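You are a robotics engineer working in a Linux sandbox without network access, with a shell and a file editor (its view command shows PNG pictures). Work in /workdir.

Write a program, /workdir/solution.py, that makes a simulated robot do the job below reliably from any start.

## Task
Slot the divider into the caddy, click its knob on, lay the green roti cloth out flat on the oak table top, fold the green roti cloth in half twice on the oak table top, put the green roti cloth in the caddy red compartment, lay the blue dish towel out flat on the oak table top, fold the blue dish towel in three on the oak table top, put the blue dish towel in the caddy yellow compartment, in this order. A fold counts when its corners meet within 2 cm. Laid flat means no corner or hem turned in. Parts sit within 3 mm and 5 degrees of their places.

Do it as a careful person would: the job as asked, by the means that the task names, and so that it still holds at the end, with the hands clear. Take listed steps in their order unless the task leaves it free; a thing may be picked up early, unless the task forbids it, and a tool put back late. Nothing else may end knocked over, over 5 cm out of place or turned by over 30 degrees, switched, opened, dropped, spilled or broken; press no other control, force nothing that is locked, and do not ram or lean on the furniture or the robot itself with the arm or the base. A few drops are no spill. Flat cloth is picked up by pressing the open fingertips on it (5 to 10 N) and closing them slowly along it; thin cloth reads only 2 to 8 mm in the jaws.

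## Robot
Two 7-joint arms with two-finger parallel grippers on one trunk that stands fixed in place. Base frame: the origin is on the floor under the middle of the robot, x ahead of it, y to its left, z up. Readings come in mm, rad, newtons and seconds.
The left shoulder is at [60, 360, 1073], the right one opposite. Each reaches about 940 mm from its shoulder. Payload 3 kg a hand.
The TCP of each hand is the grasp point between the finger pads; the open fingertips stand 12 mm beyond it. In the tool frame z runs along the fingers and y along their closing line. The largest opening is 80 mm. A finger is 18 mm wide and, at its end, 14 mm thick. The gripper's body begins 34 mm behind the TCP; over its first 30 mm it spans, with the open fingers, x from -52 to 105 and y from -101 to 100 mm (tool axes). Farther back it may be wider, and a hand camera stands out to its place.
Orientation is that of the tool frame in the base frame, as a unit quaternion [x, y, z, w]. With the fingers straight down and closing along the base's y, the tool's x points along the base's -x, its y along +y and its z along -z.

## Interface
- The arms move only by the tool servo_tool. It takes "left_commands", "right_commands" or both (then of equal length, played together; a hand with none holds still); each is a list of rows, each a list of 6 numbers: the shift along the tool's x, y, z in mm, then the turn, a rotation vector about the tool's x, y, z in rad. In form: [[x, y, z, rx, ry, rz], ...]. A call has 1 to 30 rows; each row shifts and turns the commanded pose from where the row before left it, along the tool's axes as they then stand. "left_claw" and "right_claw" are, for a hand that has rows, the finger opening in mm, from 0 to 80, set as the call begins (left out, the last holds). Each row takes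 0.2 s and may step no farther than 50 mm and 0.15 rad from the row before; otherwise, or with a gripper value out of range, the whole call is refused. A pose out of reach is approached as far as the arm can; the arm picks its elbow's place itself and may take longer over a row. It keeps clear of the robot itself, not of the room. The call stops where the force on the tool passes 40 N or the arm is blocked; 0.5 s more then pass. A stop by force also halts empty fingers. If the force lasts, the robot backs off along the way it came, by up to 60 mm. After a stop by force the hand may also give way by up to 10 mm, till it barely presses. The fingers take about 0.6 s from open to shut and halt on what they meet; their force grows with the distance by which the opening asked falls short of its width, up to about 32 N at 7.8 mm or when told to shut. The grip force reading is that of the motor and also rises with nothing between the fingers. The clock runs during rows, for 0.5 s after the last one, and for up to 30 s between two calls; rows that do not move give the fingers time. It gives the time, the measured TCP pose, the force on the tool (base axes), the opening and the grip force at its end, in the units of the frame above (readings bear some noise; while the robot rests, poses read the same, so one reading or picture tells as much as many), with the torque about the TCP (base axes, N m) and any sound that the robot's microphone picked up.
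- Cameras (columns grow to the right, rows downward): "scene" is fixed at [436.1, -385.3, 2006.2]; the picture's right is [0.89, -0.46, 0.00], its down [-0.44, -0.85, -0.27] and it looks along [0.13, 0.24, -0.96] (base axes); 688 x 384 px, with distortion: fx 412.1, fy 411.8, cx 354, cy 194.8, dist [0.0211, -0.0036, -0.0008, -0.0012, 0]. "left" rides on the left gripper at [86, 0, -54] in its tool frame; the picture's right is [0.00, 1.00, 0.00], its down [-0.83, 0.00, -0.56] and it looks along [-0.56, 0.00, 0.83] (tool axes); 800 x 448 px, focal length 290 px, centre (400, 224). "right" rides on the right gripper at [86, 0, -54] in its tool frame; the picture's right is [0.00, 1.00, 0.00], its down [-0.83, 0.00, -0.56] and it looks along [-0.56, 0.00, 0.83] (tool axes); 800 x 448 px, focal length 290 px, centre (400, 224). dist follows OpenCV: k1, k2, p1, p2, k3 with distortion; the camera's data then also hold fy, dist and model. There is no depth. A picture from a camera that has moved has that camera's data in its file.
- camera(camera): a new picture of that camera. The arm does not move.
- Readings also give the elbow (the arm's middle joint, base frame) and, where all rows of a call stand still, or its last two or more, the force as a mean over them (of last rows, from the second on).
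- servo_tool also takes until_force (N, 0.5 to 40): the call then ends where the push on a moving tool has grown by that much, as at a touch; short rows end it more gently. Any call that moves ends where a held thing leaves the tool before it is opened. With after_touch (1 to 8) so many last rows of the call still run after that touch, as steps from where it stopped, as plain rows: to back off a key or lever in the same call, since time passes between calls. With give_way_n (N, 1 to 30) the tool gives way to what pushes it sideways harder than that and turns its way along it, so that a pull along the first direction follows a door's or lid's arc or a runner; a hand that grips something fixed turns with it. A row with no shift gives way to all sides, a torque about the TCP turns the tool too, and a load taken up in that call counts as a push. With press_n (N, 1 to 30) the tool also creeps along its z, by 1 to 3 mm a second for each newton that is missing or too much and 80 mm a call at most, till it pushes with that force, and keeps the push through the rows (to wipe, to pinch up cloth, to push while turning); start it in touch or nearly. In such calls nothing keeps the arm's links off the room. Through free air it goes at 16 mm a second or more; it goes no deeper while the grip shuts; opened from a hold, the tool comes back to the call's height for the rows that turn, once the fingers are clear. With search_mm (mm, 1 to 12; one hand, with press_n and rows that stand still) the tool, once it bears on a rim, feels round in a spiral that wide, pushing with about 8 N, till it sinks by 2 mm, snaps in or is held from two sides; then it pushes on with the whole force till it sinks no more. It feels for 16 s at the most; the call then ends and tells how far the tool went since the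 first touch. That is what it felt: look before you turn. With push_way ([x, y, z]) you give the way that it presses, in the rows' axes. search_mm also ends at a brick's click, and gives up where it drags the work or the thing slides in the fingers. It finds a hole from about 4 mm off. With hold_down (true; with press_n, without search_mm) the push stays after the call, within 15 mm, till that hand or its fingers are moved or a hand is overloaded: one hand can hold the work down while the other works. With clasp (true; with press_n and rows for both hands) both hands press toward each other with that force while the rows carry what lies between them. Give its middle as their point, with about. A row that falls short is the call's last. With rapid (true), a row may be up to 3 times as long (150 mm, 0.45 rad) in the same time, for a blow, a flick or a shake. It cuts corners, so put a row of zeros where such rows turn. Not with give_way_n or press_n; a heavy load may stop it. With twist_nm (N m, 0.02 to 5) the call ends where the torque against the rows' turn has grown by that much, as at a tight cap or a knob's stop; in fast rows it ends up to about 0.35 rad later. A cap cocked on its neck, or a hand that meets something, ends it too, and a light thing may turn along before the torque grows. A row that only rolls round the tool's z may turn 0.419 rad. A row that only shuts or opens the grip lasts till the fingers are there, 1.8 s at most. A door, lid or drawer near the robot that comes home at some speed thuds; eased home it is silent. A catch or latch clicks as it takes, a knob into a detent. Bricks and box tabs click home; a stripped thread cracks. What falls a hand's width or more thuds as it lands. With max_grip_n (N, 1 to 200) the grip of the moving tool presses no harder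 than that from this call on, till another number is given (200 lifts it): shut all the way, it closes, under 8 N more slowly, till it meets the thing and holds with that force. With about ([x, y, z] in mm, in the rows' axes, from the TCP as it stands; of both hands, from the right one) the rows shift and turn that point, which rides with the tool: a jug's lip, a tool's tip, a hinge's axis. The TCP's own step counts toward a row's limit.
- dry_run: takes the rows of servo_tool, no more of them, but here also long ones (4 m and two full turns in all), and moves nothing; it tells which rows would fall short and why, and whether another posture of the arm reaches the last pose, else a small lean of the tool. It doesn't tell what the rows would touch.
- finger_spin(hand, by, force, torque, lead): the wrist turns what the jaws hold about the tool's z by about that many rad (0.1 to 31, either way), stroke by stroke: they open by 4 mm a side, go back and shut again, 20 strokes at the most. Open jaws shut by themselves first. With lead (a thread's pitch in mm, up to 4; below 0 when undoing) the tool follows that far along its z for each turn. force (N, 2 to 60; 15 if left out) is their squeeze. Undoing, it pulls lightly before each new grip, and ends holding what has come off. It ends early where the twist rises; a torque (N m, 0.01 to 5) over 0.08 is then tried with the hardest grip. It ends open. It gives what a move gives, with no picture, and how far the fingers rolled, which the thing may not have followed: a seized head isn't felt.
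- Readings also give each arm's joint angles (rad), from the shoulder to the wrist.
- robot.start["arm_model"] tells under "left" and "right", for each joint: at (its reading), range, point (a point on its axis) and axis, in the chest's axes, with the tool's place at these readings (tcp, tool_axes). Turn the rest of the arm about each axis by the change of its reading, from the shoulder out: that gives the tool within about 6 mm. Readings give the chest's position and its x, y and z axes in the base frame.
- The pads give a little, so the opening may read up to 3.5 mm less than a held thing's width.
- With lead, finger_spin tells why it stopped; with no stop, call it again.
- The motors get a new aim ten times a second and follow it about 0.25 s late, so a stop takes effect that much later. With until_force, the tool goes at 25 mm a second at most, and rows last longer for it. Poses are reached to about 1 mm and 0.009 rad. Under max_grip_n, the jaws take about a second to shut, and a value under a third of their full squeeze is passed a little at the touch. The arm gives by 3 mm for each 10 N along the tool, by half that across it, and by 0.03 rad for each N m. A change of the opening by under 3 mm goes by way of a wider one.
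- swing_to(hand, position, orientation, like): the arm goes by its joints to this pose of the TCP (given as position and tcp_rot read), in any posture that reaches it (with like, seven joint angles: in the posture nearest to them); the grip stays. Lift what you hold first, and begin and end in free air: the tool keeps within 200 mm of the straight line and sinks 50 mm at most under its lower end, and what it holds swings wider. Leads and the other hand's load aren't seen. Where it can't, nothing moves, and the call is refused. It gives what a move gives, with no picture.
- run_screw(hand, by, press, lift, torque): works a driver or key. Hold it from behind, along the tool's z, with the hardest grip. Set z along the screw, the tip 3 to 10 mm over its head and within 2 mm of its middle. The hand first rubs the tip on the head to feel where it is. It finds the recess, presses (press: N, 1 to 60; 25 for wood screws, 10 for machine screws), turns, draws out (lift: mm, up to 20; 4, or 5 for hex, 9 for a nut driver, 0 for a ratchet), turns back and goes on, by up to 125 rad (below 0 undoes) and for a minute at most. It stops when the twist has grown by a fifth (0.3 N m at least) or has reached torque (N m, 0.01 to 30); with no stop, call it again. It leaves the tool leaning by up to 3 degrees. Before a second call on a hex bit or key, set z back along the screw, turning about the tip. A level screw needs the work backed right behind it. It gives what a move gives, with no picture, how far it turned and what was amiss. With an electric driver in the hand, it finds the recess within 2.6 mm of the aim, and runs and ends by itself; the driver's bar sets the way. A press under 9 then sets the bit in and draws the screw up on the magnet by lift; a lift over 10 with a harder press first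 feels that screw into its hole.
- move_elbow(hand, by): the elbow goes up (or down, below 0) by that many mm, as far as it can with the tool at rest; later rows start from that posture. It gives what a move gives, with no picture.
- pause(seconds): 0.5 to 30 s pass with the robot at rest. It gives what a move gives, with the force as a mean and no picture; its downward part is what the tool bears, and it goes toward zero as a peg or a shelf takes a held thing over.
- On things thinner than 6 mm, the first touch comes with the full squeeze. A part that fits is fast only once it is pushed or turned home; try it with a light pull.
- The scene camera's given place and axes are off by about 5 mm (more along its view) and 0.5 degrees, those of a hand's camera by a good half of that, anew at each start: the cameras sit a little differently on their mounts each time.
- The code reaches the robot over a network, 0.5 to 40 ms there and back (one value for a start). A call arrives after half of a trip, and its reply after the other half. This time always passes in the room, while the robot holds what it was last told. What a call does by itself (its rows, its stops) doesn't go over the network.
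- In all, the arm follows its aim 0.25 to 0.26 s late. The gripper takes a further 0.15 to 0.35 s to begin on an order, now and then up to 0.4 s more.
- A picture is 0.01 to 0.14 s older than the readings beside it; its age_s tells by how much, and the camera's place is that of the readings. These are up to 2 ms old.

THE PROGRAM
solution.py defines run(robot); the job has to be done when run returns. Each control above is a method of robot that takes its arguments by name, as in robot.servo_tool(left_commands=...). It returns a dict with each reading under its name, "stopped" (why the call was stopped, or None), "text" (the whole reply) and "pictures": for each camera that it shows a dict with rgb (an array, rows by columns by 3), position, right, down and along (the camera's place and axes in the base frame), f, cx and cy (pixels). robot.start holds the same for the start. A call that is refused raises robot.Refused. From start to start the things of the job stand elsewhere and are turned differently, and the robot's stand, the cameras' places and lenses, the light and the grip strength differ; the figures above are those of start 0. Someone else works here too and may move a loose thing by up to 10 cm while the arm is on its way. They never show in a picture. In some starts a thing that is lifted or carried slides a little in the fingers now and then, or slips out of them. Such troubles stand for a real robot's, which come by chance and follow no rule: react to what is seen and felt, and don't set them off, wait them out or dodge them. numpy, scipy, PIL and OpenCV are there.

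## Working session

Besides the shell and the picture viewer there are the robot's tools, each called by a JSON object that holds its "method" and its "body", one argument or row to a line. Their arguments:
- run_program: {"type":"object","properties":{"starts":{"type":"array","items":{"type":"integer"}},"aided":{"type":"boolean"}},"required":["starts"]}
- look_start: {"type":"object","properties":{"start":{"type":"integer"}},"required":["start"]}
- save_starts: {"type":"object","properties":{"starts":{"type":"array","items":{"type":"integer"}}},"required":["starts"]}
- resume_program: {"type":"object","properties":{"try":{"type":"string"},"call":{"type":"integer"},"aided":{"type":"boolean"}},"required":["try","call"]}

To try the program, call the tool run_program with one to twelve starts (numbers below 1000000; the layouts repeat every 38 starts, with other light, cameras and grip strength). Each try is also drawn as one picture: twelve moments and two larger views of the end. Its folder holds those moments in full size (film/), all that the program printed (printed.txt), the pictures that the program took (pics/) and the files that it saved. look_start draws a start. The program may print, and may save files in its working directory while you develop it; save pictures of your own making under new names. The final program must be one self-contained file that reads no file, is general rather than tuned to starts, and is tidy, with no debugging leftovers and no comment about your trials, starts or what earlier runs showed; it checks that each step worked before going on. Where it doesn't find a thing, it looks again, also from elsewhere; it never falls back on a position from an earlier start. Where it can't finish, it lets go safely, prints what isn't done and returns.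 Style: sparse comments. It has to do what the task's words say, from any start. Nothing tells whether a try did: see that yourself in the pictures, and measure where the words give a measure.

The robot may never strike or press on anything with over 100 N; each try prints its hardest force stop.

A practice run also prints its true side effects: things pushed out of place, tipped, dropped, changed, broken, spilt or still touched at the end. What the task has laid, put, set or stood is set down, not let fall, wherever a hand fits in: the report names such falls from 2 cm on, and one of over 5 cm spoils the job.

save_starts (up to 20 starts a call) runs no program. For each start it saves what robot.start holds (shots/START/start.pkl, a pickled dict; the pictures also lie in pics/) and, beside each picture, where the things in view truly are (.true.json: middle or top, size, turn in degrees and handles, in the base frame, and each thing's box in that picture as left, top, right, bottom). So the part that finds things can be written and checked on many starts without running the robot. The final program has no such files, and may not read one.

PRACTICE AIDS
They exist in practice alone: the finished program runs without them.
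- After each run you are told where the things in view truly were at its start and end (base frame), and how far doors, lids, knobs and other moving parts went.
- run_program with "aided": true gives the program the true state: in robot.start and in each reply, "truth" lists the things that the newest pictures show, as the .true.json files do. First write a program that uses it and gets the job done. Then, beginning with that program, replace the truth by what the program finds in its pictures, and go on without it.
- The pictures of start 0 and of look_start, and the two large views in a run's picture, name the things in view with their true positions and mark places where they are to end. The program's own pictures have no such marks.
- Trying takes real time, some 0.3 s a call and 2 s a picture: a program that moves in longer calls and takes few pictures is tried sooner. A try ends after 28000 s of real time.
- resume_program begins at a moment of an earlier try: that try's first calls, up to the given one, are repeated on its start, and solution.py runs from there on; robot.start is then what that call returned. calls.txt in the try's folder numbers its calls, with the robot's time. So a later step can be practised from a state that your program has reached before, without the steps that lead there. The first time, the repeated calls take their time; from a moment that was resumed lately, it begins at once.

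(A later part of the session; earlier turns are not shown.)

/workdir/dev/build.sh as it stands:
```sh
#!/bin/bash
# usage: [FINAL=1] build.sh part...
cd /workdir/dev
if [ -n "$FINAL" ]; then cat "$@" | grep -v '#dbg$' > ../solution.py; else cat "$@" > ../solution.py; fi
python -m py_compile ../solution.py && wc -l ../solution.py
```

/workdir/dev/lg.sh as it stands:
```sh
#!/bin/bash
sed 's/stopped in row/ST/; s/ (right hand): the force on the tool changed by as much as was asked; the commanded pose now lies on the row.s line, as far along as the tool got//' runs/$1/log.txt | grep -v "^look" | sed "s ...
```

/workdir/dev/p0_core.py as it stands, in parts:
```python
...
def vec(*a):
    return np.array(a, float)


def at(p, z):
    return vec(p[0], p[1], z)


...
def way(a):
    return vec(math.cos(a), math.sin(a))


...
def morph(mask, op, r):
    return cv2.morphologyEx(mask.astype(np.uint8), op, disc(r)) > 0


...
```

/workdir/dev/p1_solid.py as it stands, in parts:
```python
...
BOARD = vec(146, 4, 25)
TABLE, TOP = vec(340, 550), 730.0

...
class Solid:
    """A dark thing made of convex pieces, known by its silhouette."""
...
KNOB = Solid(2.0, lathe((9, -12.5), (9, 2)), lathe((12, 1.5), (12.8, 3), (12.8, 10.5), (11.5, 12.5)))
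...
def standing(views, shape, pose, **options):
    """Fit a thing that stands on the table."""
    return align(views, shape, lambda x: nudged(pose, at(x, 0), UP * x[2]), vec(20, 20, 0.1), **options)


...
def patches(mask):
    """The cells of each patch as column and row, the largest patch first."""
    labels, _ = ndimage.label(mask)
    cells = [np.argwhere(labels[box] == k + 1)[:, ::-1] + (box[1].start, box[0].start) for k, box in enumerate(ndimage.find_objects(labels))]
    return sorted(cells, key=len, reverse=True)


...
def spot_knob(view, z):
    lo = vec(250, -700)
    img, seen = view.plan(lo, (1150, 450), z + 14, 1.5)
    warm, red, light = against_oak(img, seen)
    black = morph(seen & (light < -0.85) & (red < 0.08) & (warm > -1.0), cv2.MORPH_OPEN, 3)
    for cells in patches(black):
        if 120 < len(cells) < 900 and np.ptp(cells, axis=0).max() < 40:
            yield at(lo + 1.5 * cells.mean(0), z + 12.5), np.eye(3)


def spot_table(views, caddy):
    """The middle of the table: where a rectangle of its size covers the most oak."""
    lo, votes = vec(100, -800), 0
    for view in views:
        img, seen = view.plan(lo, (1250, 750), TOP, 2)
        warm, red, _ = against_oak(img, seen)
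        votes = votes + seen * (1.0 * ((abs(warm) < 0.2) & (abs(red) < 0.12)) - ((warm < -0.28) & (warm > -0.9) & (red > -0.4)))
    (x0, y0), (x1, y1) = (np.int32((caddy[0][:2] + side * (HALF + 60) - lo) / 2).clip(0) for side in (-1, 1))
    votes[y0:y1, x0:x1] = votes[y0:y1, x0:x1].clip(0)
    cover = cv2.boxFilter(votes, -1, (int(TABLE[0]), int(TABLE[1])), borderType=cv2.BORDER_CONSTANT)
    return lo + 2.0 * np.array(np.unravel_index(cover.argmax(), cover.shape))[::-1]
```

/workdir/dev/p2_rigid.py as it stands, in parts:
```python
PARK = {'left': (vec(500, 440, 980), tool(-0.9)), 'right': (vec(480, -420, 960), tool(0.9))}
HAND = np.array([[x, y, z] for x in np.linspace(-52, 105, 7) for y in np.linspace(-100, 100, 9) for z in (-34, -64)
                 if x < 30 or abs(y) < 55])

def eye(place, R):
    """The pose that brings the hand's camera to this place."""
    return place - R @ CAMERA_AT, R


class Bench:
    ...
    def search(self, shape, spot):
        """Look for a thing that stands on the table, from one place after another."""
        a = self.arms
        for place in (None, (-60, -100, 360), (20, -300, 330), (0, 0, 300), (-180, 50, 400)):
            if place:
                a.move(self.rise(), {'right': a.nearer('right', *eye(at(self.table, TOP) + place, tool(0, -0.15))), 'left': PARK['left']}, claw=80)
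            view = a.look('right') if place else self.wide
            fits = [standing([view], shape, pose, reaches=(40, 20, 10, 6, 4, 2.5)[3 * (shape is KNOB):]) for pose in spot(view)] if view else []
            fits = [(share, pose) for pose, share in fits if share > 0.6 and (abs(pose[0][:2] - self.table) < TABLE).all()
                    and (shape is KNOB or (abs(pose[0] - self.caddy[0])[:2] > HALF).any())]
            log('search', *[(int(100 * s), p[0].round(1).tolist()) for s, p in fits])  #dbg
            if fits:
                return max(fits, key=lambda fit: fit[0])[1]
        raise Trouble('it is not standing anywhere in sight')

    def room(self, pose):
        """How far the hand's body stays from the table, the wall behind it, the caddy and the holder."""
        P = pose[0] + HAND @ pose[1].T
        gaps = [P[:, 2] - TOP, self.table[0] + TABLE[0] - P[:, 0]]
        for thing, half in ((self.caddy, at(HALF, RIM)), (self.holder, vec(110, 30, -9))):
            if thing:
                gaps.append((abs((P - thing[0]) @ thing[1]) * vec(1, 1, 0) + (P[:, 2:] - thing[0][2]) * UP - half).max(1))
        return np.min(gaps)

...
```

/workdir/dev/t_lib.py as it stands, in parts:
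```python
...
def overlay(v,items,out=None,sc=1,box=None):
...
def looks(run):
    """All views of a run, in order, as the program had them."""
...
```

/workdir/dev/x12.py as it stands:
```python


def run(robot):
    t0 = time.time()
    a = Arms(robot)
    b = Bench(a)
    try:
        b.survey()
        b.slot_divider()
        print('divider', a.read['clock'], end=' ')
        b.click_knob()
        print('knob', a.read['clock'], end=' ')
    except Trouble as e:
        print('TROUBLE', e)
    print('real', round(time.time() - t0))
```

View /workdir/view/a.png

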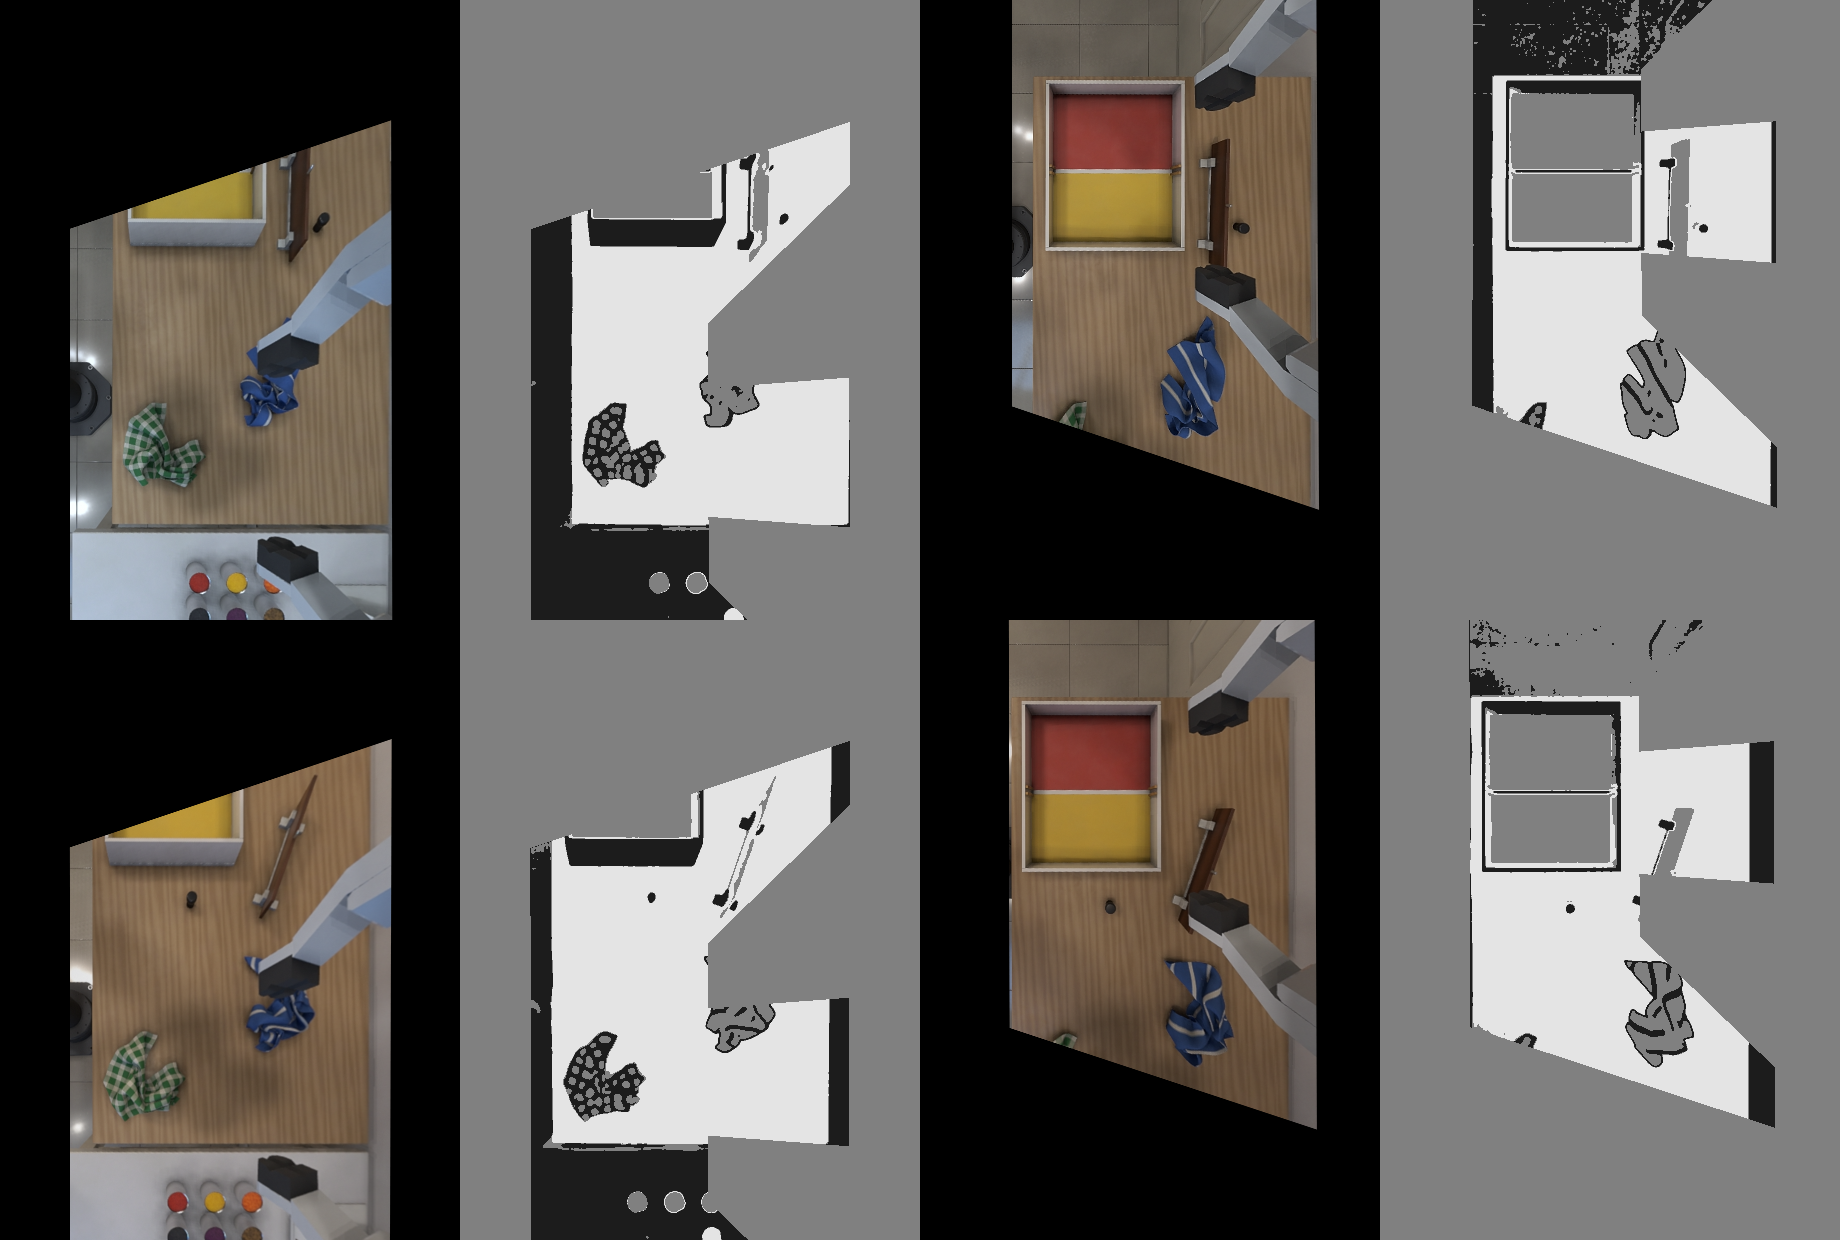

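```bash
cd /workdir; python - <<'E'
p='dev/p1_solid.py'; s=open(p).read()
s=s.replace("TABLE, TOP = vec(340, 550), 730.0","TABLE, TOP = vec(350, 560), 730.0")
i=s.index("    black = morph("); j=s.index("def spot_table")
s=s[:i]+'''    black = seen & ((light < -0.5) & (warm < -0.15) | (light < -1.3) & (red < 0.08)) & (warm > -1.0)
    ring = np.array([24 * way(a) for a in np.arange(0, 6.28, 0.2)])
    for cells in patches(morph(black, cv2.MORPH_OPEN, 3)):
        around = ndimage.map_coordinates(warm, (cells.mean(0) + ring)[:, ::-1].T, order=0, cval=-1)
        if 100 < len(cells) < 900 and np.ptp(cells, axis=0).max() < 42 and (around > -0.25).mean() > 0.6:
            yield at(lo + 1.5 * cells.mean(0), z + 12.5), np.eye(3)


'''+s[j:]
open(p,'w').write(s)
p='dev/p2_rigid.py'; s=open(p).read()
s=s.replace('''HAND = np.array([[x, y, z] for x in np.linspace(-52, 105, 7) for y in np.linspace(-100, 100, 9) for z in (-34, -64)
                 if x < 30 or abs(y) < 55])''','''HAND = np.array([[x, y, z] for x in np.linspace(-52, 105, 7) for y in np.linspace(-100, 100, 9) for z in (-34, -64)
                 if abs(x) < 30 or abs(y) < 55])''')
s=s.replace("self.table[0] + TABLE[0] - P[:, 0]","self.table[0] + TABLE[0] - 5 - P[:, 0]")
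open(p,'w').write(s)
E
cat > /tmp/t.py <<'E'
exec(open('/workdir/dev/t_lib.py').read())
for run,c in (('015_start38',(530,-378)),('015_start41',(580,-378)),('015_start44',(530,-378)),('015_start57',(530,-378))):
    vs=looks(run)
    cad=(at(c,730),np.eye(3))
    print(spot_table(vs[:2],cad))
    for v in vs[:6]: print('  ',[ (standing([v],KNOB,p)[0][0].round().tolist(),round(float(standing([v],KNOB,p)[1]),2)) for p in spot_knob(v,730)],end='')
    print()
E
python /tmp/t.py; dev/build.sh p0_core.py x_dbg.py p1_solid.py p2_rigid.py x12.py
```

```text
[684. -46.]
   [([769.0, -153.0, 742.0], 1.0), ([484.0, 244.0, 742.0], 0.63), ([553.0, 349.0, 742.0], 0.83)]   [([490.0, 230.0, 742.0], 0.66)]   [([771.0, -150.0, 742.0], 0.93)]   []   [([770.0, -149.0, 742.0], 0.83)]   []
[730. -50.]
   [([889.0, -228.0, 742.0], 1.0), ([488.0, 233.0, 742.0], 0.58), ([815.0, -373.0, 742.0], 0.68), ([575.0, 321.0, 742.0], 0.38)]   [([489.0, 223.0, 742.0], 0.57), ([890.0, -235.0, 742.0], 1.0), ([439.0, -566.0, 742.0], 0.54)]   [([889.0, -229.0, 742.0], 1.0)]   [([730.0, -179.0, 742.0], 0.51)]   [([883.0, -224.0, 742.0], 0.4), ([798.0, -352.0, 742.0], 0.37)]   []
[678. -50.]
   [([574.0, -88.0, 742.0], 1.0), ([461.0, 253.0, 742.0], 0.72)]   [([572.0, -92.0, 742.0], 1.0), ([468.0, 226.0, 742.0], 0.65), ([380.0, -565.0, 742.0], 0.47)]   [([576.0, -91.0, 742.0], 1.0), ([806.0, -260.0, 742.0], 0.35)]   [([577.0, -99.0, 742.0], 0.93)]   [([576.0, -89.0, 742.0], 0.99), ([802.0, -252.0, 742.0], 0.4)]   [([579.0, -91.0, 742.0], 1.0)]
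[678. -52.]
   [([671.0, -126.0, 742.0], 1.0), ([560.0, 217.0, 742.0], 0.71)]   [([552.0, 195.0, 742.0], 0.49), ([670.0, -123.0, 742.0], 1.0), ([388.0, -566.0, 742.0], 0.51)]   [([666.0, -127.0, 742.0], 0.97), ([901.0, -301.0, 742.0], 0.36)]   [([459.0, 181.0, 742.0], 0.51), ([669.0, -122.0, 742.0], 0.71), ([561.0, 218.0, 742.0], 0.54), ([893.0, -281.0, 742.0], 0.13), ([374.0, -546.0, 742.0], 0.36)]   [([667.0, -127.0, 742.0], 0.95), ([904.0, -315.0, 742.0], 0.46)]   [([669.0, -122.0, 742.0], 1.0), ([440.0, 166.0, 742.0], 0.41)]
781 ../solution.py
```

```bash
cd /workdir; sed -i 's/(light < -1.3) \& (red < 0.08)) \& (warm > -1.0)/(light < -1.3) \& (red < 0.08)) \& (warm > -1.0) \& (red > -0.36)/' dev/p1_solid.py; sed -i 's/if share > 0.6 and (abs(pose/if share > (0.8 if shape is KNOB else 0.55) and (abs(pose/' dev/p2_rigid.py; python /tmp/t.py; dev/build.sh p0_core.py x_dbg.py p1_solid.py p2_rigid.py x12.py
```

```text
[684. -46.]
   [([769.0, -153.0, 742.0], 1.0)]   []   [([771.0, -150.0, 742.0], 0.93)]   []   [([770.0, -149.0, 742.0], 0.83)]   []
[730. -50.]
   [([889.0, -228.0, 742.0], 1.0), ([815.0, -373.0, 742.0], 0.68)]   [([890.0, -235.0, 742.0], 1.0), ([439.0, -566.0, 742.0], 0.54)]   [([889.0, -229.0, 742.0], 1.0)]   [([730.0, -179.0, 742.0], 0.51)]   [([883.0, -224.0, 742.0], 0.4), ([798.0, -352.0, 742.0], 0.37)]   []
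[678. -50.]
   [([574.0, -88.0, 742.0], 1.0)]   [([572.0, -92.0, 742.0], 1.0), ([380.0, -565.0, 742.0], 0.47)]   [([576.0, -91.0, 742.0], 1.0), ([806.0, -260.0, 742.0], 0.35)]   [([577.0, -99.0, 742.0], 0.93)]   [([576.0, -89.0, 742.0], 0.99), ([802.0, -252.0, 742.0], 0.4)]   [([579.0, -91.0, 742.0], 1.0)]
[678. -52.]
   [([671.0, -126.0, 742.0], 1.0)]   [([670.0, -123.0, 742.0], 1.0), ([388.0, -566.0, 742.0], 0.51)]   [([666.0, -127.0, 742.0], 0.97), ([901.0, -301.0, 742.0], 0.36)]   [([669.0, -122.0, 742.0], 0.71), ([471.0, 209.0, 742.0], 0.61), ([893.0, -281.0, 742.0], 0.13), ([374.0, -546.0, 742.0], 0.36)]   [([667.0, -127.0, 742.0], 0.95), ([904.0, -315.0, 742.0], 0.46)]   [([669.0, -122.0, 742.0], 1.0)]
781 ../solution.py
```

{"method": "run_program", "body": {
  "starts": [42,47,48,56,60,64,67,69],
  "aided": true
}}

```text
start 42: the program ran to its end; ended at 23 s after 17 calls; force stops 0; side effects: none; picture: runs/016_start42/film.png
truly, at the start (base frame, mm): caddy divider middle [688.0, -251.0, 767.0], turned 4.0 degrees; divider knob middle [891.0, -215.0, 742.0], turned 141.0 degrees; green roti cloth middle [405.0, 388.0, 747.0]; oak table top top [630.0, 0.0, 730.0], turned -90.0 degrees; blue dish towel middle [793.0, 269.0, 747.0]; caddy yellow compartment top [480.0, -230.0, 736.0], turned -90.0 degrees; divider holder middle [688.0, -251.0, 741.0], turned -86.0 degrees; linen caddy middle [480.0, -328.0, 755.0], turned -90.0 degrees
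truly, at the end (base frame, mm): caddy divider middle [688.0, -251.0, 767.0], turned 4.0 degrees; divider knob middle [891.0, -215.0, 742.0], turned 141.0 degrees; green roti cloth middle [405.0, 388.0, 747.0]; oak table top top [630.0, 0.0, 730.0], turned -90.0 degrees; caddy red compartment top [480.0, -417.0, 736.0], turned -90.0 degrees; blue dish towel middle [793.0, 269.0, 747.0]; caddy yellow compartment top [480.0, -230.0, 736.0], turned -90.0 degrees; saffron cup middle [660.0, 675.0, 753.0], turned -90.0 degrees
caddy [ 480.3 -327.6  730.6] 0.93 [632.   4.] TROUBLE it is not standing anywhere in sight
real 39

start 47: the program ran to its end; ended at 63 s after 46 calls; force stops 0; side effects: none; picture: runs/016_start47/film.png
truly, at the start (base frame, mm): caddy divider middle [839.0, -167.0, 767.0], turned -11.0 degrees; divider knob middle [749.0, -45.0, 742.0], turned -82.0 degrees; green roti cloth middle [525.0, 403.0, 749.0]; oak table top top [730.0, 50.0, 730.0], turned -90.0 degrees; caddy red compartment top [580.0, -367.0, 736.0], turned -90.0 degrees; blue dish towel middle [785.0, 248.0, 749.0]; caddy yellow compartment top [580.0, -180.0, 736.0], turned -90.0 degrees; linen caddy middle [580.0, -278.0, 755.0], turned -90.0 degrees; divider holder middle [839.0, -167.0, 741.0], turned -101.0 degrees
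truly, at the end (base frame, mm): caddy divider middle [581.0, -271.0, 767.0], turned -90.0 degrees; divider knob middle [581.0, -271.0, 799.0], turned -107.0 degrees; green roti cloth middle [525.0, 403.0, 749.0]; oak table top top [730.0, 50.0, 730.0], turned -90.0 degrees; caddy red compartment top [580.0, -368.0, 736.0], turned -90.0 degrees; blue dish towel middle [785.0, 248.0, 749.0]; caddy yellow compartment top [580.0, -181.0, 736.0], turned -90.0 degrees; linen caddy middle [580.0, -279.0, 755.0], turned -90.0 degrees; divider holder middle [839.0, -167.0, 741.0], turned -101.0 degrees
caddy [ 579.7 -278.7  730.5] 0.99 [728.  50.] divider 41.6 knob 62.6 real 162

start 48: the program ran to its end; ended at 66 s after 46 calls; force stops 0; side effects: none; picture: runs/016_start48/film.png
truly, at the start (base frame, mm): caddy divider middle [765.0, -244.0, 767.0], turned 21.0 degrees; divider knob middle [738.0, 24.0, 742.0], turned 7.0 degrees; green roti cloth middle [431.0, 416.0, 748.0]; oak table top top [630.0, 0.0, 730.0], turned -90.0 degrees; caddy red compartment top [480.0, -417.0, 736.0], turned -90.0 degrees; blue dish towel middle [728.0, 300.0, 748.0]; caddy yellow compartment top [480.0, -230.0, 736.0], turned -90.0 degrees; linen caddy middle [480.0, -328.0, 755.0], turned -90.0 degrees; divider holder middle [765.0, -244.0, 741.0], turned -69.0 degrees; turmeric cup middle [575.0, 675.0, 753.0], turned -90.0 degrees
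truly, at the end (base frame, mm): caddy divider middle [479.0, -320.0, 767.0], turned -90.0 degrees; divider knob middle [479.0, -320.0, 799.0], turned -22.0 degrees; green roti cloth middle [431.0, 416.0, 748.0]; oak table top top [630.0, 0.0, 730.0], turned -90.0 degrees; caddy red compartment top [480.0, -417.0, 736.0], turned -90.0 degrees; blue dish towel middle [728.0, 300.0, 748.0]; caddy yellow compartment top [480.0, -230.0, 736.0], turned -90.0 degrees; linen caddy middle [480.0, -328.0, 755.0], turned -90.0 degrees; divider holder middle [765.0, -244.0, 741.0], turned -69.0 degrees
caddy [ 479.6 -327.4  730.4] 0.90 [630.   4.] divider 42.9 knob 66.2 real 171

start 56: the program ran to its end; ended at 66 s after 46 calls; force stops 0; side effects: none; picture: runs/016_start56/film.png
truly, at the start (base frame, mm): caddy divider middle [768.0, -89.0, 767.0], turned 10.0 degrees; divider knob middle [765.0, 128.0, 742.0], turned -86.0 degrees; green roti cloth middle [493.0, 384.0, 748.0]; oak table top top [680.0, 50.0, 730.0], turned -90.0 degrees; caddy red compartment top [530.0, -367.0, 736.0], turned -90.0 degrees; blue dish towel middle [803.0, 318.0, 748.0]; caddy yellow compartment top [530.0, -180.0, 736.0], turned -90.0 degrees
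truly, at the end (base frame, mm): caddy divider middle [528.0, -271.0, 767.0], turned -90.0 degrees; divider knob middle [528.0, -271.0, 799.0], turned -121.0 degrees; green roti cloth middle [493.0, 384.0, 748.0]; oak table top top [680.0, 50.0, 730.0], turned -90.0 degrees; caddy red compartment top [529.0, -368.0, 736.0], turned -90.0 degrees; blue dish towel middle [803.0, 318.0, 748.0]; caddy yellow compartment top [529.0, -181.0, 736.0], turned -90.0 degrees; linen caddy middle [529.0, -279.0, 755.0], turned -90.0 degrees; divider holder middle [768.0, -89.0, 741.0], turned -81.0 degrees
caddy [ 529.3 -277.9  729.3] 0.99 [676.  52.] divider 40.9 knob 66.3 real 167

start 60: the program ran to its end; ended at 84 s after 54 calls; force stops 0; side effects: none; picture: runs/016_start60/film.png
truly, at the start (base frame, mm): caddy divider middle [754.0, -245.0, 767.0], turned -3.0 degrees; divider knob middle [896.0, -84.0, 742.0], turned -88.0 degrees; green roti cloth middle [478.0, 305.0, 746.0]; oak table top top [680.0, -50.0, 730.0], turned -90.0 degrees; caddy red compartment top [530.0, -467.0, 736.0], turned -90.0 degrees; blue dish towel middle [807.0, 215.0, 749.0]; caddy yellow compartment top [530.0, -280.0, 736.0], turned -90.0 degrees; linen caddy middle [530.0, -378.0, 755.0], turned -90.0 degrees; divider holder middle [754.0, -245.0, 741.0], turned -93.0 degrees
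truly, at the end (base frame, mm): caddy divider middle [529.0, -370.0, 767.0], turned -90.0 degrees; divider knob middle [529.0, -370.0, 800.0], turned -110.0 degrees; green roti cloth middle [478.0, 305.0, 746.0]; oak table top top [680.0, -50.0, 730.0], turned -90.0 degrees; blue dish towel middle [807.0, 215.0, 749.0]; caddy yellow compartment top [530.0, -281.0, 736.0], turned -90.0 degrees; saffron cup middle [710.0, 625.0, 753.0], turned -90.0 degrees; cumin cup middle [710.0, 705.0, 753.0], turned -90.0 degrees; cardamom cup middle [540.0, 785.0, 753.0], turned -90.0 degrees; salt cup middle [625.0, 785.0, 753.0], turned -90.0 degrees; divider holder middle [754.0, -245.0, 741.0], turned -93.0 degrees
caddy [ 529.6 -378.   730.7] 0.99 [678. -48.] divider 42.9 AGAIN TROUBLE it is not standing anywhere in sight
real 207

start 64: the program ran to its end; ended at 39 s after 27 calls; force stops 0; side effects: linen divider is still touched; picture: runs/016_start64/film.png
truly, at the start (base frame, mm): caddy divider middle [680.0, -259.0, 767.0], turned 22.0 degrees; divider knob middle [545.0, 30.0, 742.0], turned -40.0 degrees; green roti cloth middle [371.0, 301.0, 745.0]; oak table top top [580.0, -50.0, 730.0], turned -90.0 degrees; caddy red compartment top [430.0, -467.0, 736.0], turned -90.0 degrees; blue dish towel middle [682.0, 216.0, 746.0]; divider holder middle [680.0, -259.0, 741.0], turned -68.0 degrees; linen caddy middle [430.0, -378.0, 755.0], turned -90.0 degrees
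truly, at the end (base frame, mm): caddy divider middle [477.0, -370.0, 831.0], turned -91.0 degrees; green roti cloth middle [371.0, 301.0, 745.0]; oak table top top [580.0, -50.0, 730.0], turned -90.0 degrees; caddy red compartment top [430.0, -467.0, 736.0], turned -90.0 degrees; blue dish towel middle [682.0, 216.0, 746.0]; caddy yellow compartment top [430.0, -280.0, 736.0], turned -90.0 degrees; linen caddy middle [430.0, -378.0, 755.0], turned -90.0 degrees; divider holder middle [680.0, -260.0, 741.0], turned -68.0 degrees
caddy [ 482.5 -376.9  728.8] 0.58 [578. -48.] RETRY TROUBLE the caddy has moved
real 105

start 67: the program ran to its end; ended at 24 s after 16 calls; force stops 1, the hardest at 40 N; side effects: none; picture: runs/016_start67/film.png
truly, at the start (base frame, mm): caddy divider middle [901.0, -133.0, 767.0], turned 22.0 degrees; divider knob middle [792.0, -43.0, 742.0], turned -105.0 degrees; green roti cloth middle [577.0, 400.0, 749.0]; oak table top top [780.0, 0.0, 730.0], turned -90.0 degrees; caddy red compartment top [630.0, -417.0, 736.0], turned -90.0 degrees; blue dish towel middle [860.0, 339.0, 747.0]; caddy yellow compartment top [630.0, -230.0, 736.0], turned -90.0 degrees; linen caddy middle [630.0, -328.0, 755.0], turned -90.0 degrees; divider holder middle [901.0, -133.0, 741.0], turned -68.0 degrees
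truly, at the end (base frame, mm): caddy divider middle [901.0, -133.0, 767.0], turned 22.0 degrees; divider knob middle [792.0, -43.0, 742.0], turned -105.0 degrees; green roti cloth middle [577.0, 400.0, 749.0]; oak table top top [780.0, 0.0, 730.0], turned -90.0 degrees; caddy red compartment top [630.0, -418.0, 736.0], turned -90.0 degrees; blue dish towel middle [860.0, 339.0, 747.0]; caddy yellow compartment top [630.0, -231.0, 736.0], turned -90.0 degrees; divider holder middle [901.0, -133.0, 741.0], turned -68.0 degrees; linen caddy middle [630.0, -328.0, 755.0], turned -90.0 degrees
caddy [ 630.4 -327.8  727.7] 0.99 [780.   2.] TROUBLE stopped in row 1 (right hand): the force on the tool passed its limit at 40 N (the readings are from after the stop); the commanded pose is now the measured one
real 38

start 69: the program ran to its end; ended at 76 s after 52 calls; force stops 0; side effects: none; picture: runs/016_start69/film.png
truly, at the start (base frame, mm): caddy divider middle [873.0, -154.0, 767.0], turned 29.0 degrees; divider knob middle [717.0, 80.0, 742.0], turned -37.0 degrees; green roti cloth middle [532.0, 361.0, 746.0]; oak table top top [680.0, 0.0, 730.0], turned -90.0 degrees; caddy red compartment top [530.0, -417.0, 736.0], turned -90.0 degrees; blue dish towel middle [790.0, 287.0, 750.0]; caddy yellow compartment top [530.0, -230.0, 736.0], turned -90.0 degrees; linen caddy middle [530.0, -328.0, 755.0], turned -90.0 degrees
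truly, at the end (base frame, mm): caddy divider middle [529.0, -324.0, 767.0], turned -90.0 degrees; divider knob middle [529.0, -323.0, 800.0], turned -72.0 degrees; green roti cloth middle [532.0, 361.0, 746.0]; oak table top top [680.0, 0.0, 730.0], turned -90.0 degrees; caddy red compartment top [530.0, -420.0, 736.0], turned -90.0 degrees; blue dish towel middle [790.0, 287.0, 750.0]; caddy yellow compartment top [530.0, -233.0, 736.0], turned -90.0 degrees; turmeric cup middle [625.0, 675.0, 753.0], turned -90.0 degrees; saffron cup middle [710.0, 675.0, 753.0], turned -90.0 degrees; sumac cup middle [625.0, 755.0, 753.0], turned -90.0 degrees; cumin cup middle [710.0, 755.0, 753.0], turned -90.0 degrees
caddy [ 529.7 -328.7  728.9] 0.98 [678.   2.] divider 44.7 AGAIN TROUBLE it is not standing anywhere in sight
real 188
```

```bash
cd /workdir; for s in 60 69 47 56; do echo == $s; dev/lg.sh 016_start$s | grep -v "linen caddy\|holder\|refit\|ended\|^local\|true .* caddy divider" | sed -n '/^seated/,$p' | tail -n +3 | head -24; done; dev/lg.sh 016_start67 | grep -v "linen caddy\|holder"; dev/lg.sh 016_start42
```

```text
== 60
   mine seated [529.5, -370.0, 760.6] 0.2
search
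search (100, [894.9, -82.8, 742.5])
close [8948.7, -843.4, 7425.0] 90.3 1.5
   true near divider knob [896.0, -84.0, 742.0] -88.0 0 [730.0, 755.0]
   mine near [894.9, -84.3, 742.5] 32.9
close [8948.5, -845.9, 7425.0] 100.0 0.2
   true near divider knob [896.0, -84.0, 742.0] -88.0 0 [730.0, 755.0]
   mine near [894.8, -84.6, 742.5] 32.7
gripped t 62.5 [] ('r', [894.5, -83.0, 752.7], [-0.2, -0.1, 0.2], 24.3)
lifted t 63.7 [] ('r', [878.6, -89.1, 769.1], [-0.1, 0.1, -0.1], 24.3)
in hand [-58.3, 0.0, 83.6] moved [16.3, 0.0, 14.1] [-0.0, 222.3, -0.0] 32.4
   true held divider knob [530.0, -371.0, 830.0] -106.0 0 [817.0, 842.0]
   mine held [531.1, -370.5, 830.1] 0.5
search
search
search
search
search
== 69
   mine seated [528.6, -323.6, 759.5] -0.1
search (100, [715.6, 77.6, 742.5])
close [7155.2, 789.6, 7425.0] 82.2 1.3
   true near divider knob [717.0, 80.0, 742.0] -37.0 0 [730.0, 755.0]
   mine near [715.5, 79.0, 742.5] 5.6
close [7149.1, 788.0, 7425.0] 82.7 0.6
   true near divider knob [717.0, 80.0, 742.0] -37.0 0 [730.0, 755.0]
   mine near [714.9, 78.8, 742.5] 6.6
gripped t 57.2 [] ('r', [714.9, 79.0, 752.9], [0.9, 0.4, -0.3], 24.4)
lifted t 58.4 [] ('r', [713.1, 77.1, 777.2], [0.4, -0.5, -0.3], 24.4)
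in hand [-5.2, -0.0, 101.6] moved [-11.5, -0.0, -2.3] [-0.0, -49.4, -0.0] 33.6
   true held divider knob [531.0, -324.0, 825.0] -71.0 0 [813.0, 838.0]
   mine held [529.5, -324.4, 825.7] 0.0
search
search
search
search
search
== 47
   mine seated [579.3, -271.3, 760.6] -0.3
search (90, [749.4, -47.6, 742.5])
close [7480.4, -456.5, 7425.0] 84.8 2.3
   true near divider knob [749.0, -45.0, 742.0] -82.0 0 [730.0, 755.0]
   mine near [748.0, -45.7, 742.5] -22.9
close [7470.9, -464.5, 7425.0] 78.7 1.2
   true near divider knob [749.0, -45.0, 742.0] -82.0 0 [730.0, 755.0]
   mine near [747.1, -46.4, 742.5] -65.7
gripped t 51.4 [] ('r', [747.9, -45.7, 752.5], [-0.2, 0.4, -0.5], 24.1)
lifted t 52.5 [] ('r', [747.6, -44.1, 776.7], [0.2, -0.7, 0.6], 24.1)
in hand [-3.5, 0.0, 96.5] moved [-14.3, 0.0, -3.5] [0.0, 7.7, -0.0] 42.9
   true held divider knob [581.0, -270.0, 829.0] -107.0 0 [816.0, 841.0]
   mine held [579.8, -270.2, 828.9] 0.0
push t 60.5 ['heard: snap', "ST 4"] ('r', [579.3, -270.8, 808.5], [-0.3, -0.6, 0.1], 24.1)
   true end divider knob [581.0, -270.0, 829.0] -107.0 0 [816.0, 841.0]
== 56
   mine seated [528.0, -271.2, 760.1] -0.0
search (100, [762.1, 125.7, 742.5])
close [7648.2, 1278.5, 7425.0] 100.0 3.4
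   true near divider knob [765.0, 128.0, 742.0] -86.0 0 [730.0, 755.0]
   mine near [764.8, 127.8, 742.5] -8.1
close [7654.0, 1280.7, 7425.0] 100.0 0.6
   true near divider knob [765.0, 128.0, 742.0] -86.0 0 [730.0, 755.0]
   mine near [765.4, 128.1, 742.5] -7.8
gripped t 55.6 [] ('r', [766.4, 128.4, 751.8], [0.2, 0.2, -0.1], 24.1)
lifted t 56.7 [] ('r', [755.2, 119.6, 772.2], [0.2, -0.4, -0.4], 24.1)
in hand [-62.4, 0.0, 86.9] moved [-5.2, 0.0, 12.9] [-0.0, 31.5, 0.0] 41.3
   true held divider knob [529.0, -272.0, 826.0] -121.0 0 [813.0, 838.0]
   mine held [528.9, -271.9, 824.5] 0.0
push t 64.0 ['heard: snap', "ST 4"] ('r', [529.9, -270.4, 807.7], [0.1, 0.8, -0.3], 24.1)
   true end divider knob [529.0, -272.0, 826.0] -121.0 0 [813.0, 838.0]
caddy [630.4, -327.8, 727.7] -0.8 99.2 [780.0, 2.0] [-1.9, -0.8, 2.2, -0.1, 0.0, 0.1] [2.5, -2.5, 8.0, -0.1, -0.0, 0.1]
search
search (96, [901.6, -133.5, 758.2])
close [9021.8, -1311.4, 7581.5] 91.9 2.5
   true near caddy divider [901.0, -133.0, 767.0] 22.0 0 [736.0, 798.0]
   true near divider knob [792.0, -43.0, 742.0] -105.0 0 [730.0, 755.0]
   mine near [902.2, -131.1, 758.2] 112.1
close [9024.8, -1351.5, 7581.5] 65.0 4.0
   true near caddy divider [901.0, -133.0, 767.0] 22.0 0 [736.0, 798.0]
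   true near divider knob [792.0, -43.0, 742.0] -105.0 0 [730.0, 755.0]
   mine near [902.5, -135.2, 758.2] 112.1
ended t 24.0 ['stops so far: 1, the hardest at 40 N', 'ST 1 (right hand): the force on the tool passed its limit at 40 N (the readings are from after the stop); the commanded pose is now the measured 
caddy [480.3, -327.6, 730.6] 2.6 93.1 [632.0, 4.0] [-1.9, -0.3, -3.8, -0.1, 0.3, -0.2] [0.5, 0.2, 4.0, -0.4, 0.1, -0.4]
search
search
search
search
search
```

```bash
cd /workdir; cat > /tmp/t.py <<'E'
exec(open('/workdir/dev/t_lib.py').read())
a=looks('016_start42'); b=looks('016_start64'); c=looks('016_start67')
f=sorted(glob.glob('runs/016_start67/film/*.png'))
print(f)
cv2.imwrite('view/a.png',np.vstack([np.hstack([v.rgb[:,:,::-1] for v in r]) for r in ((a[1],a[7]),(b[1],c[-1]))]))
E
python /tmp/t.py
```

```text
['runs/016_start67/film/00_0s.png', 'runs/016_start67/film/01_0s.png', 'runs/016_start67/film/02_6s.png', 'runs/016_start67/film/03_6s.png', 'runs/016_start67/film/04_6s.png', 'runs/016_start67/film/05_16s.png', 'runs/016_start67/film/06_16s.png', 'runs/016_start67/film/07_23s.png', 'runs/016_start67/film/08_23s.png', 'runs/016_start67/film/09_23s.png', 'runs/016_start67/film/10_24s.png', 'runs/016_start67/film/11_24s.png']
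```

View /workdir/view/a.png

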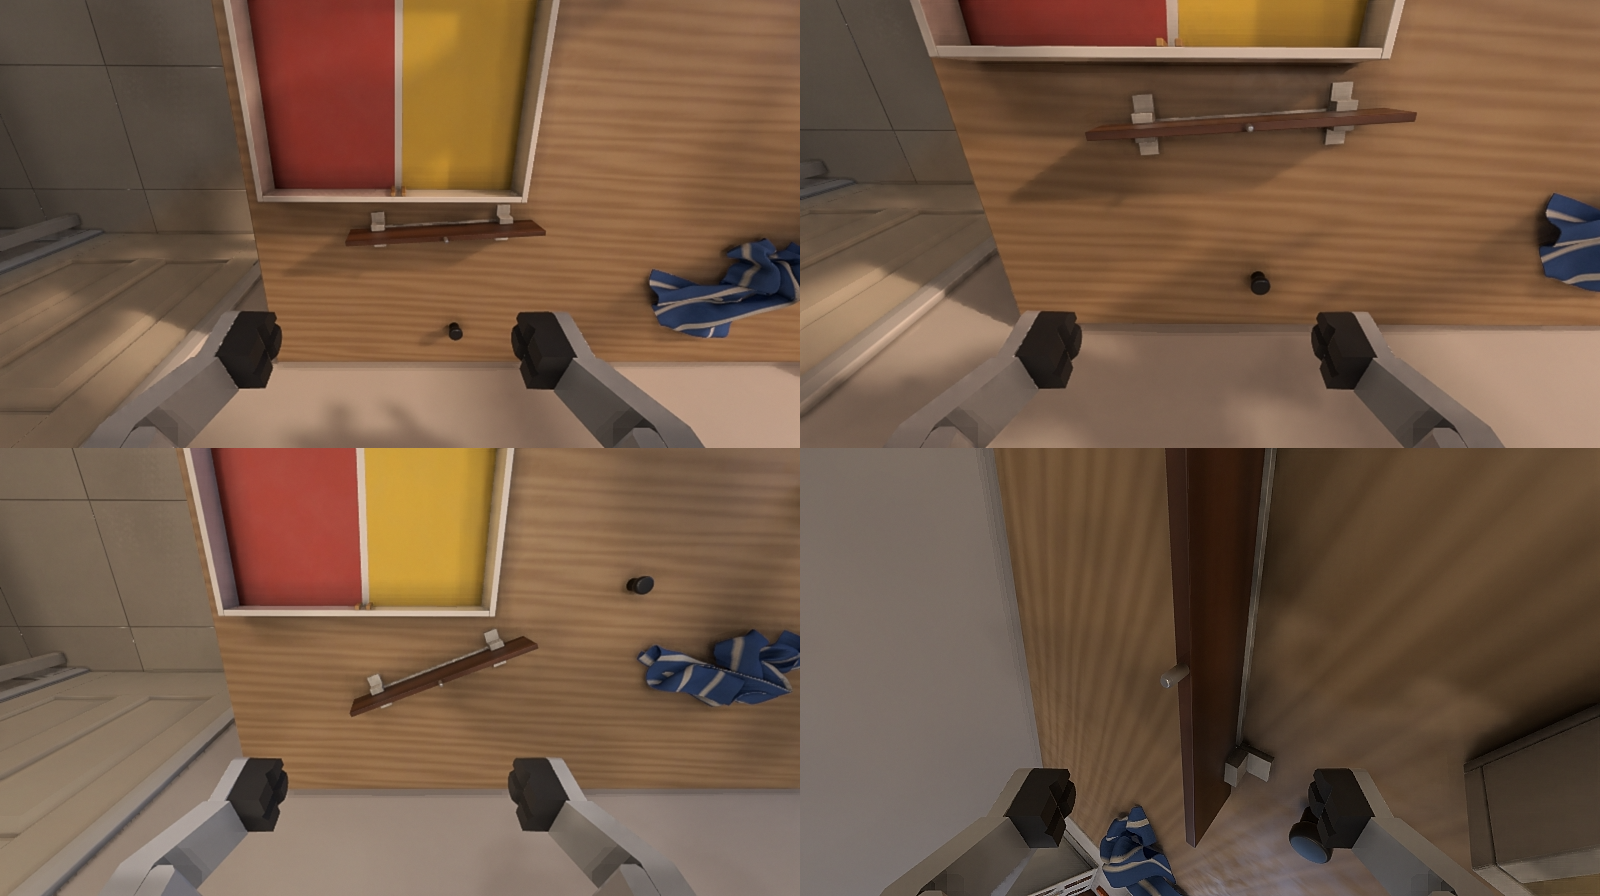

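```bash
cd /workdir; tail -1 runs/016_start67/log.txt | cut -c200-; tail -4 runs/016_start67/calls.txt | cut -c1-300; cat > /tmp/t.py <<'E'
exec(open('/workdir/dev/t_lib.py').read())
ims=[]
for r in ('47','60','69'):
    vs=looks('016_start'+r); k=[i for i in range(len(vs)-1) if vs[i].hand=='left' and vs[i+1].hand=='right' and vs[i+1].width<30][0]
    p=vs[k+1].tcp[0]
    ims.append(np.vstack([overlay(v,[(Solid(1),(p,np.eye(3)))],sc=sc,box=220) for v,sc in ((vs[k],6),(vs[k+1],2.5))]))
f=cv2.imread('runs/016_start67/film/11_24s.png'); print(f.shape)
ims.append(cv2.copyMakeBorder(f,0,880-f.shape[0],0,0,0))
cv2.imwrite('view/a.png',np.hstack(ims))
E
python /tmp/t.py
```

```text
the measured one'] ('l', [500.7, 441.2, 979.9], [-0.6, -0.4, -0.1], 79.9) ('r', [881.5, -137.6, 804.4], [0.0, 0.1, 0.4], 47.9)
13 20.7 s camera
14 22.7 s servo_tool
15 22.8 s camera
16 24.0 s servo_tool
(400, 640, 3)
```

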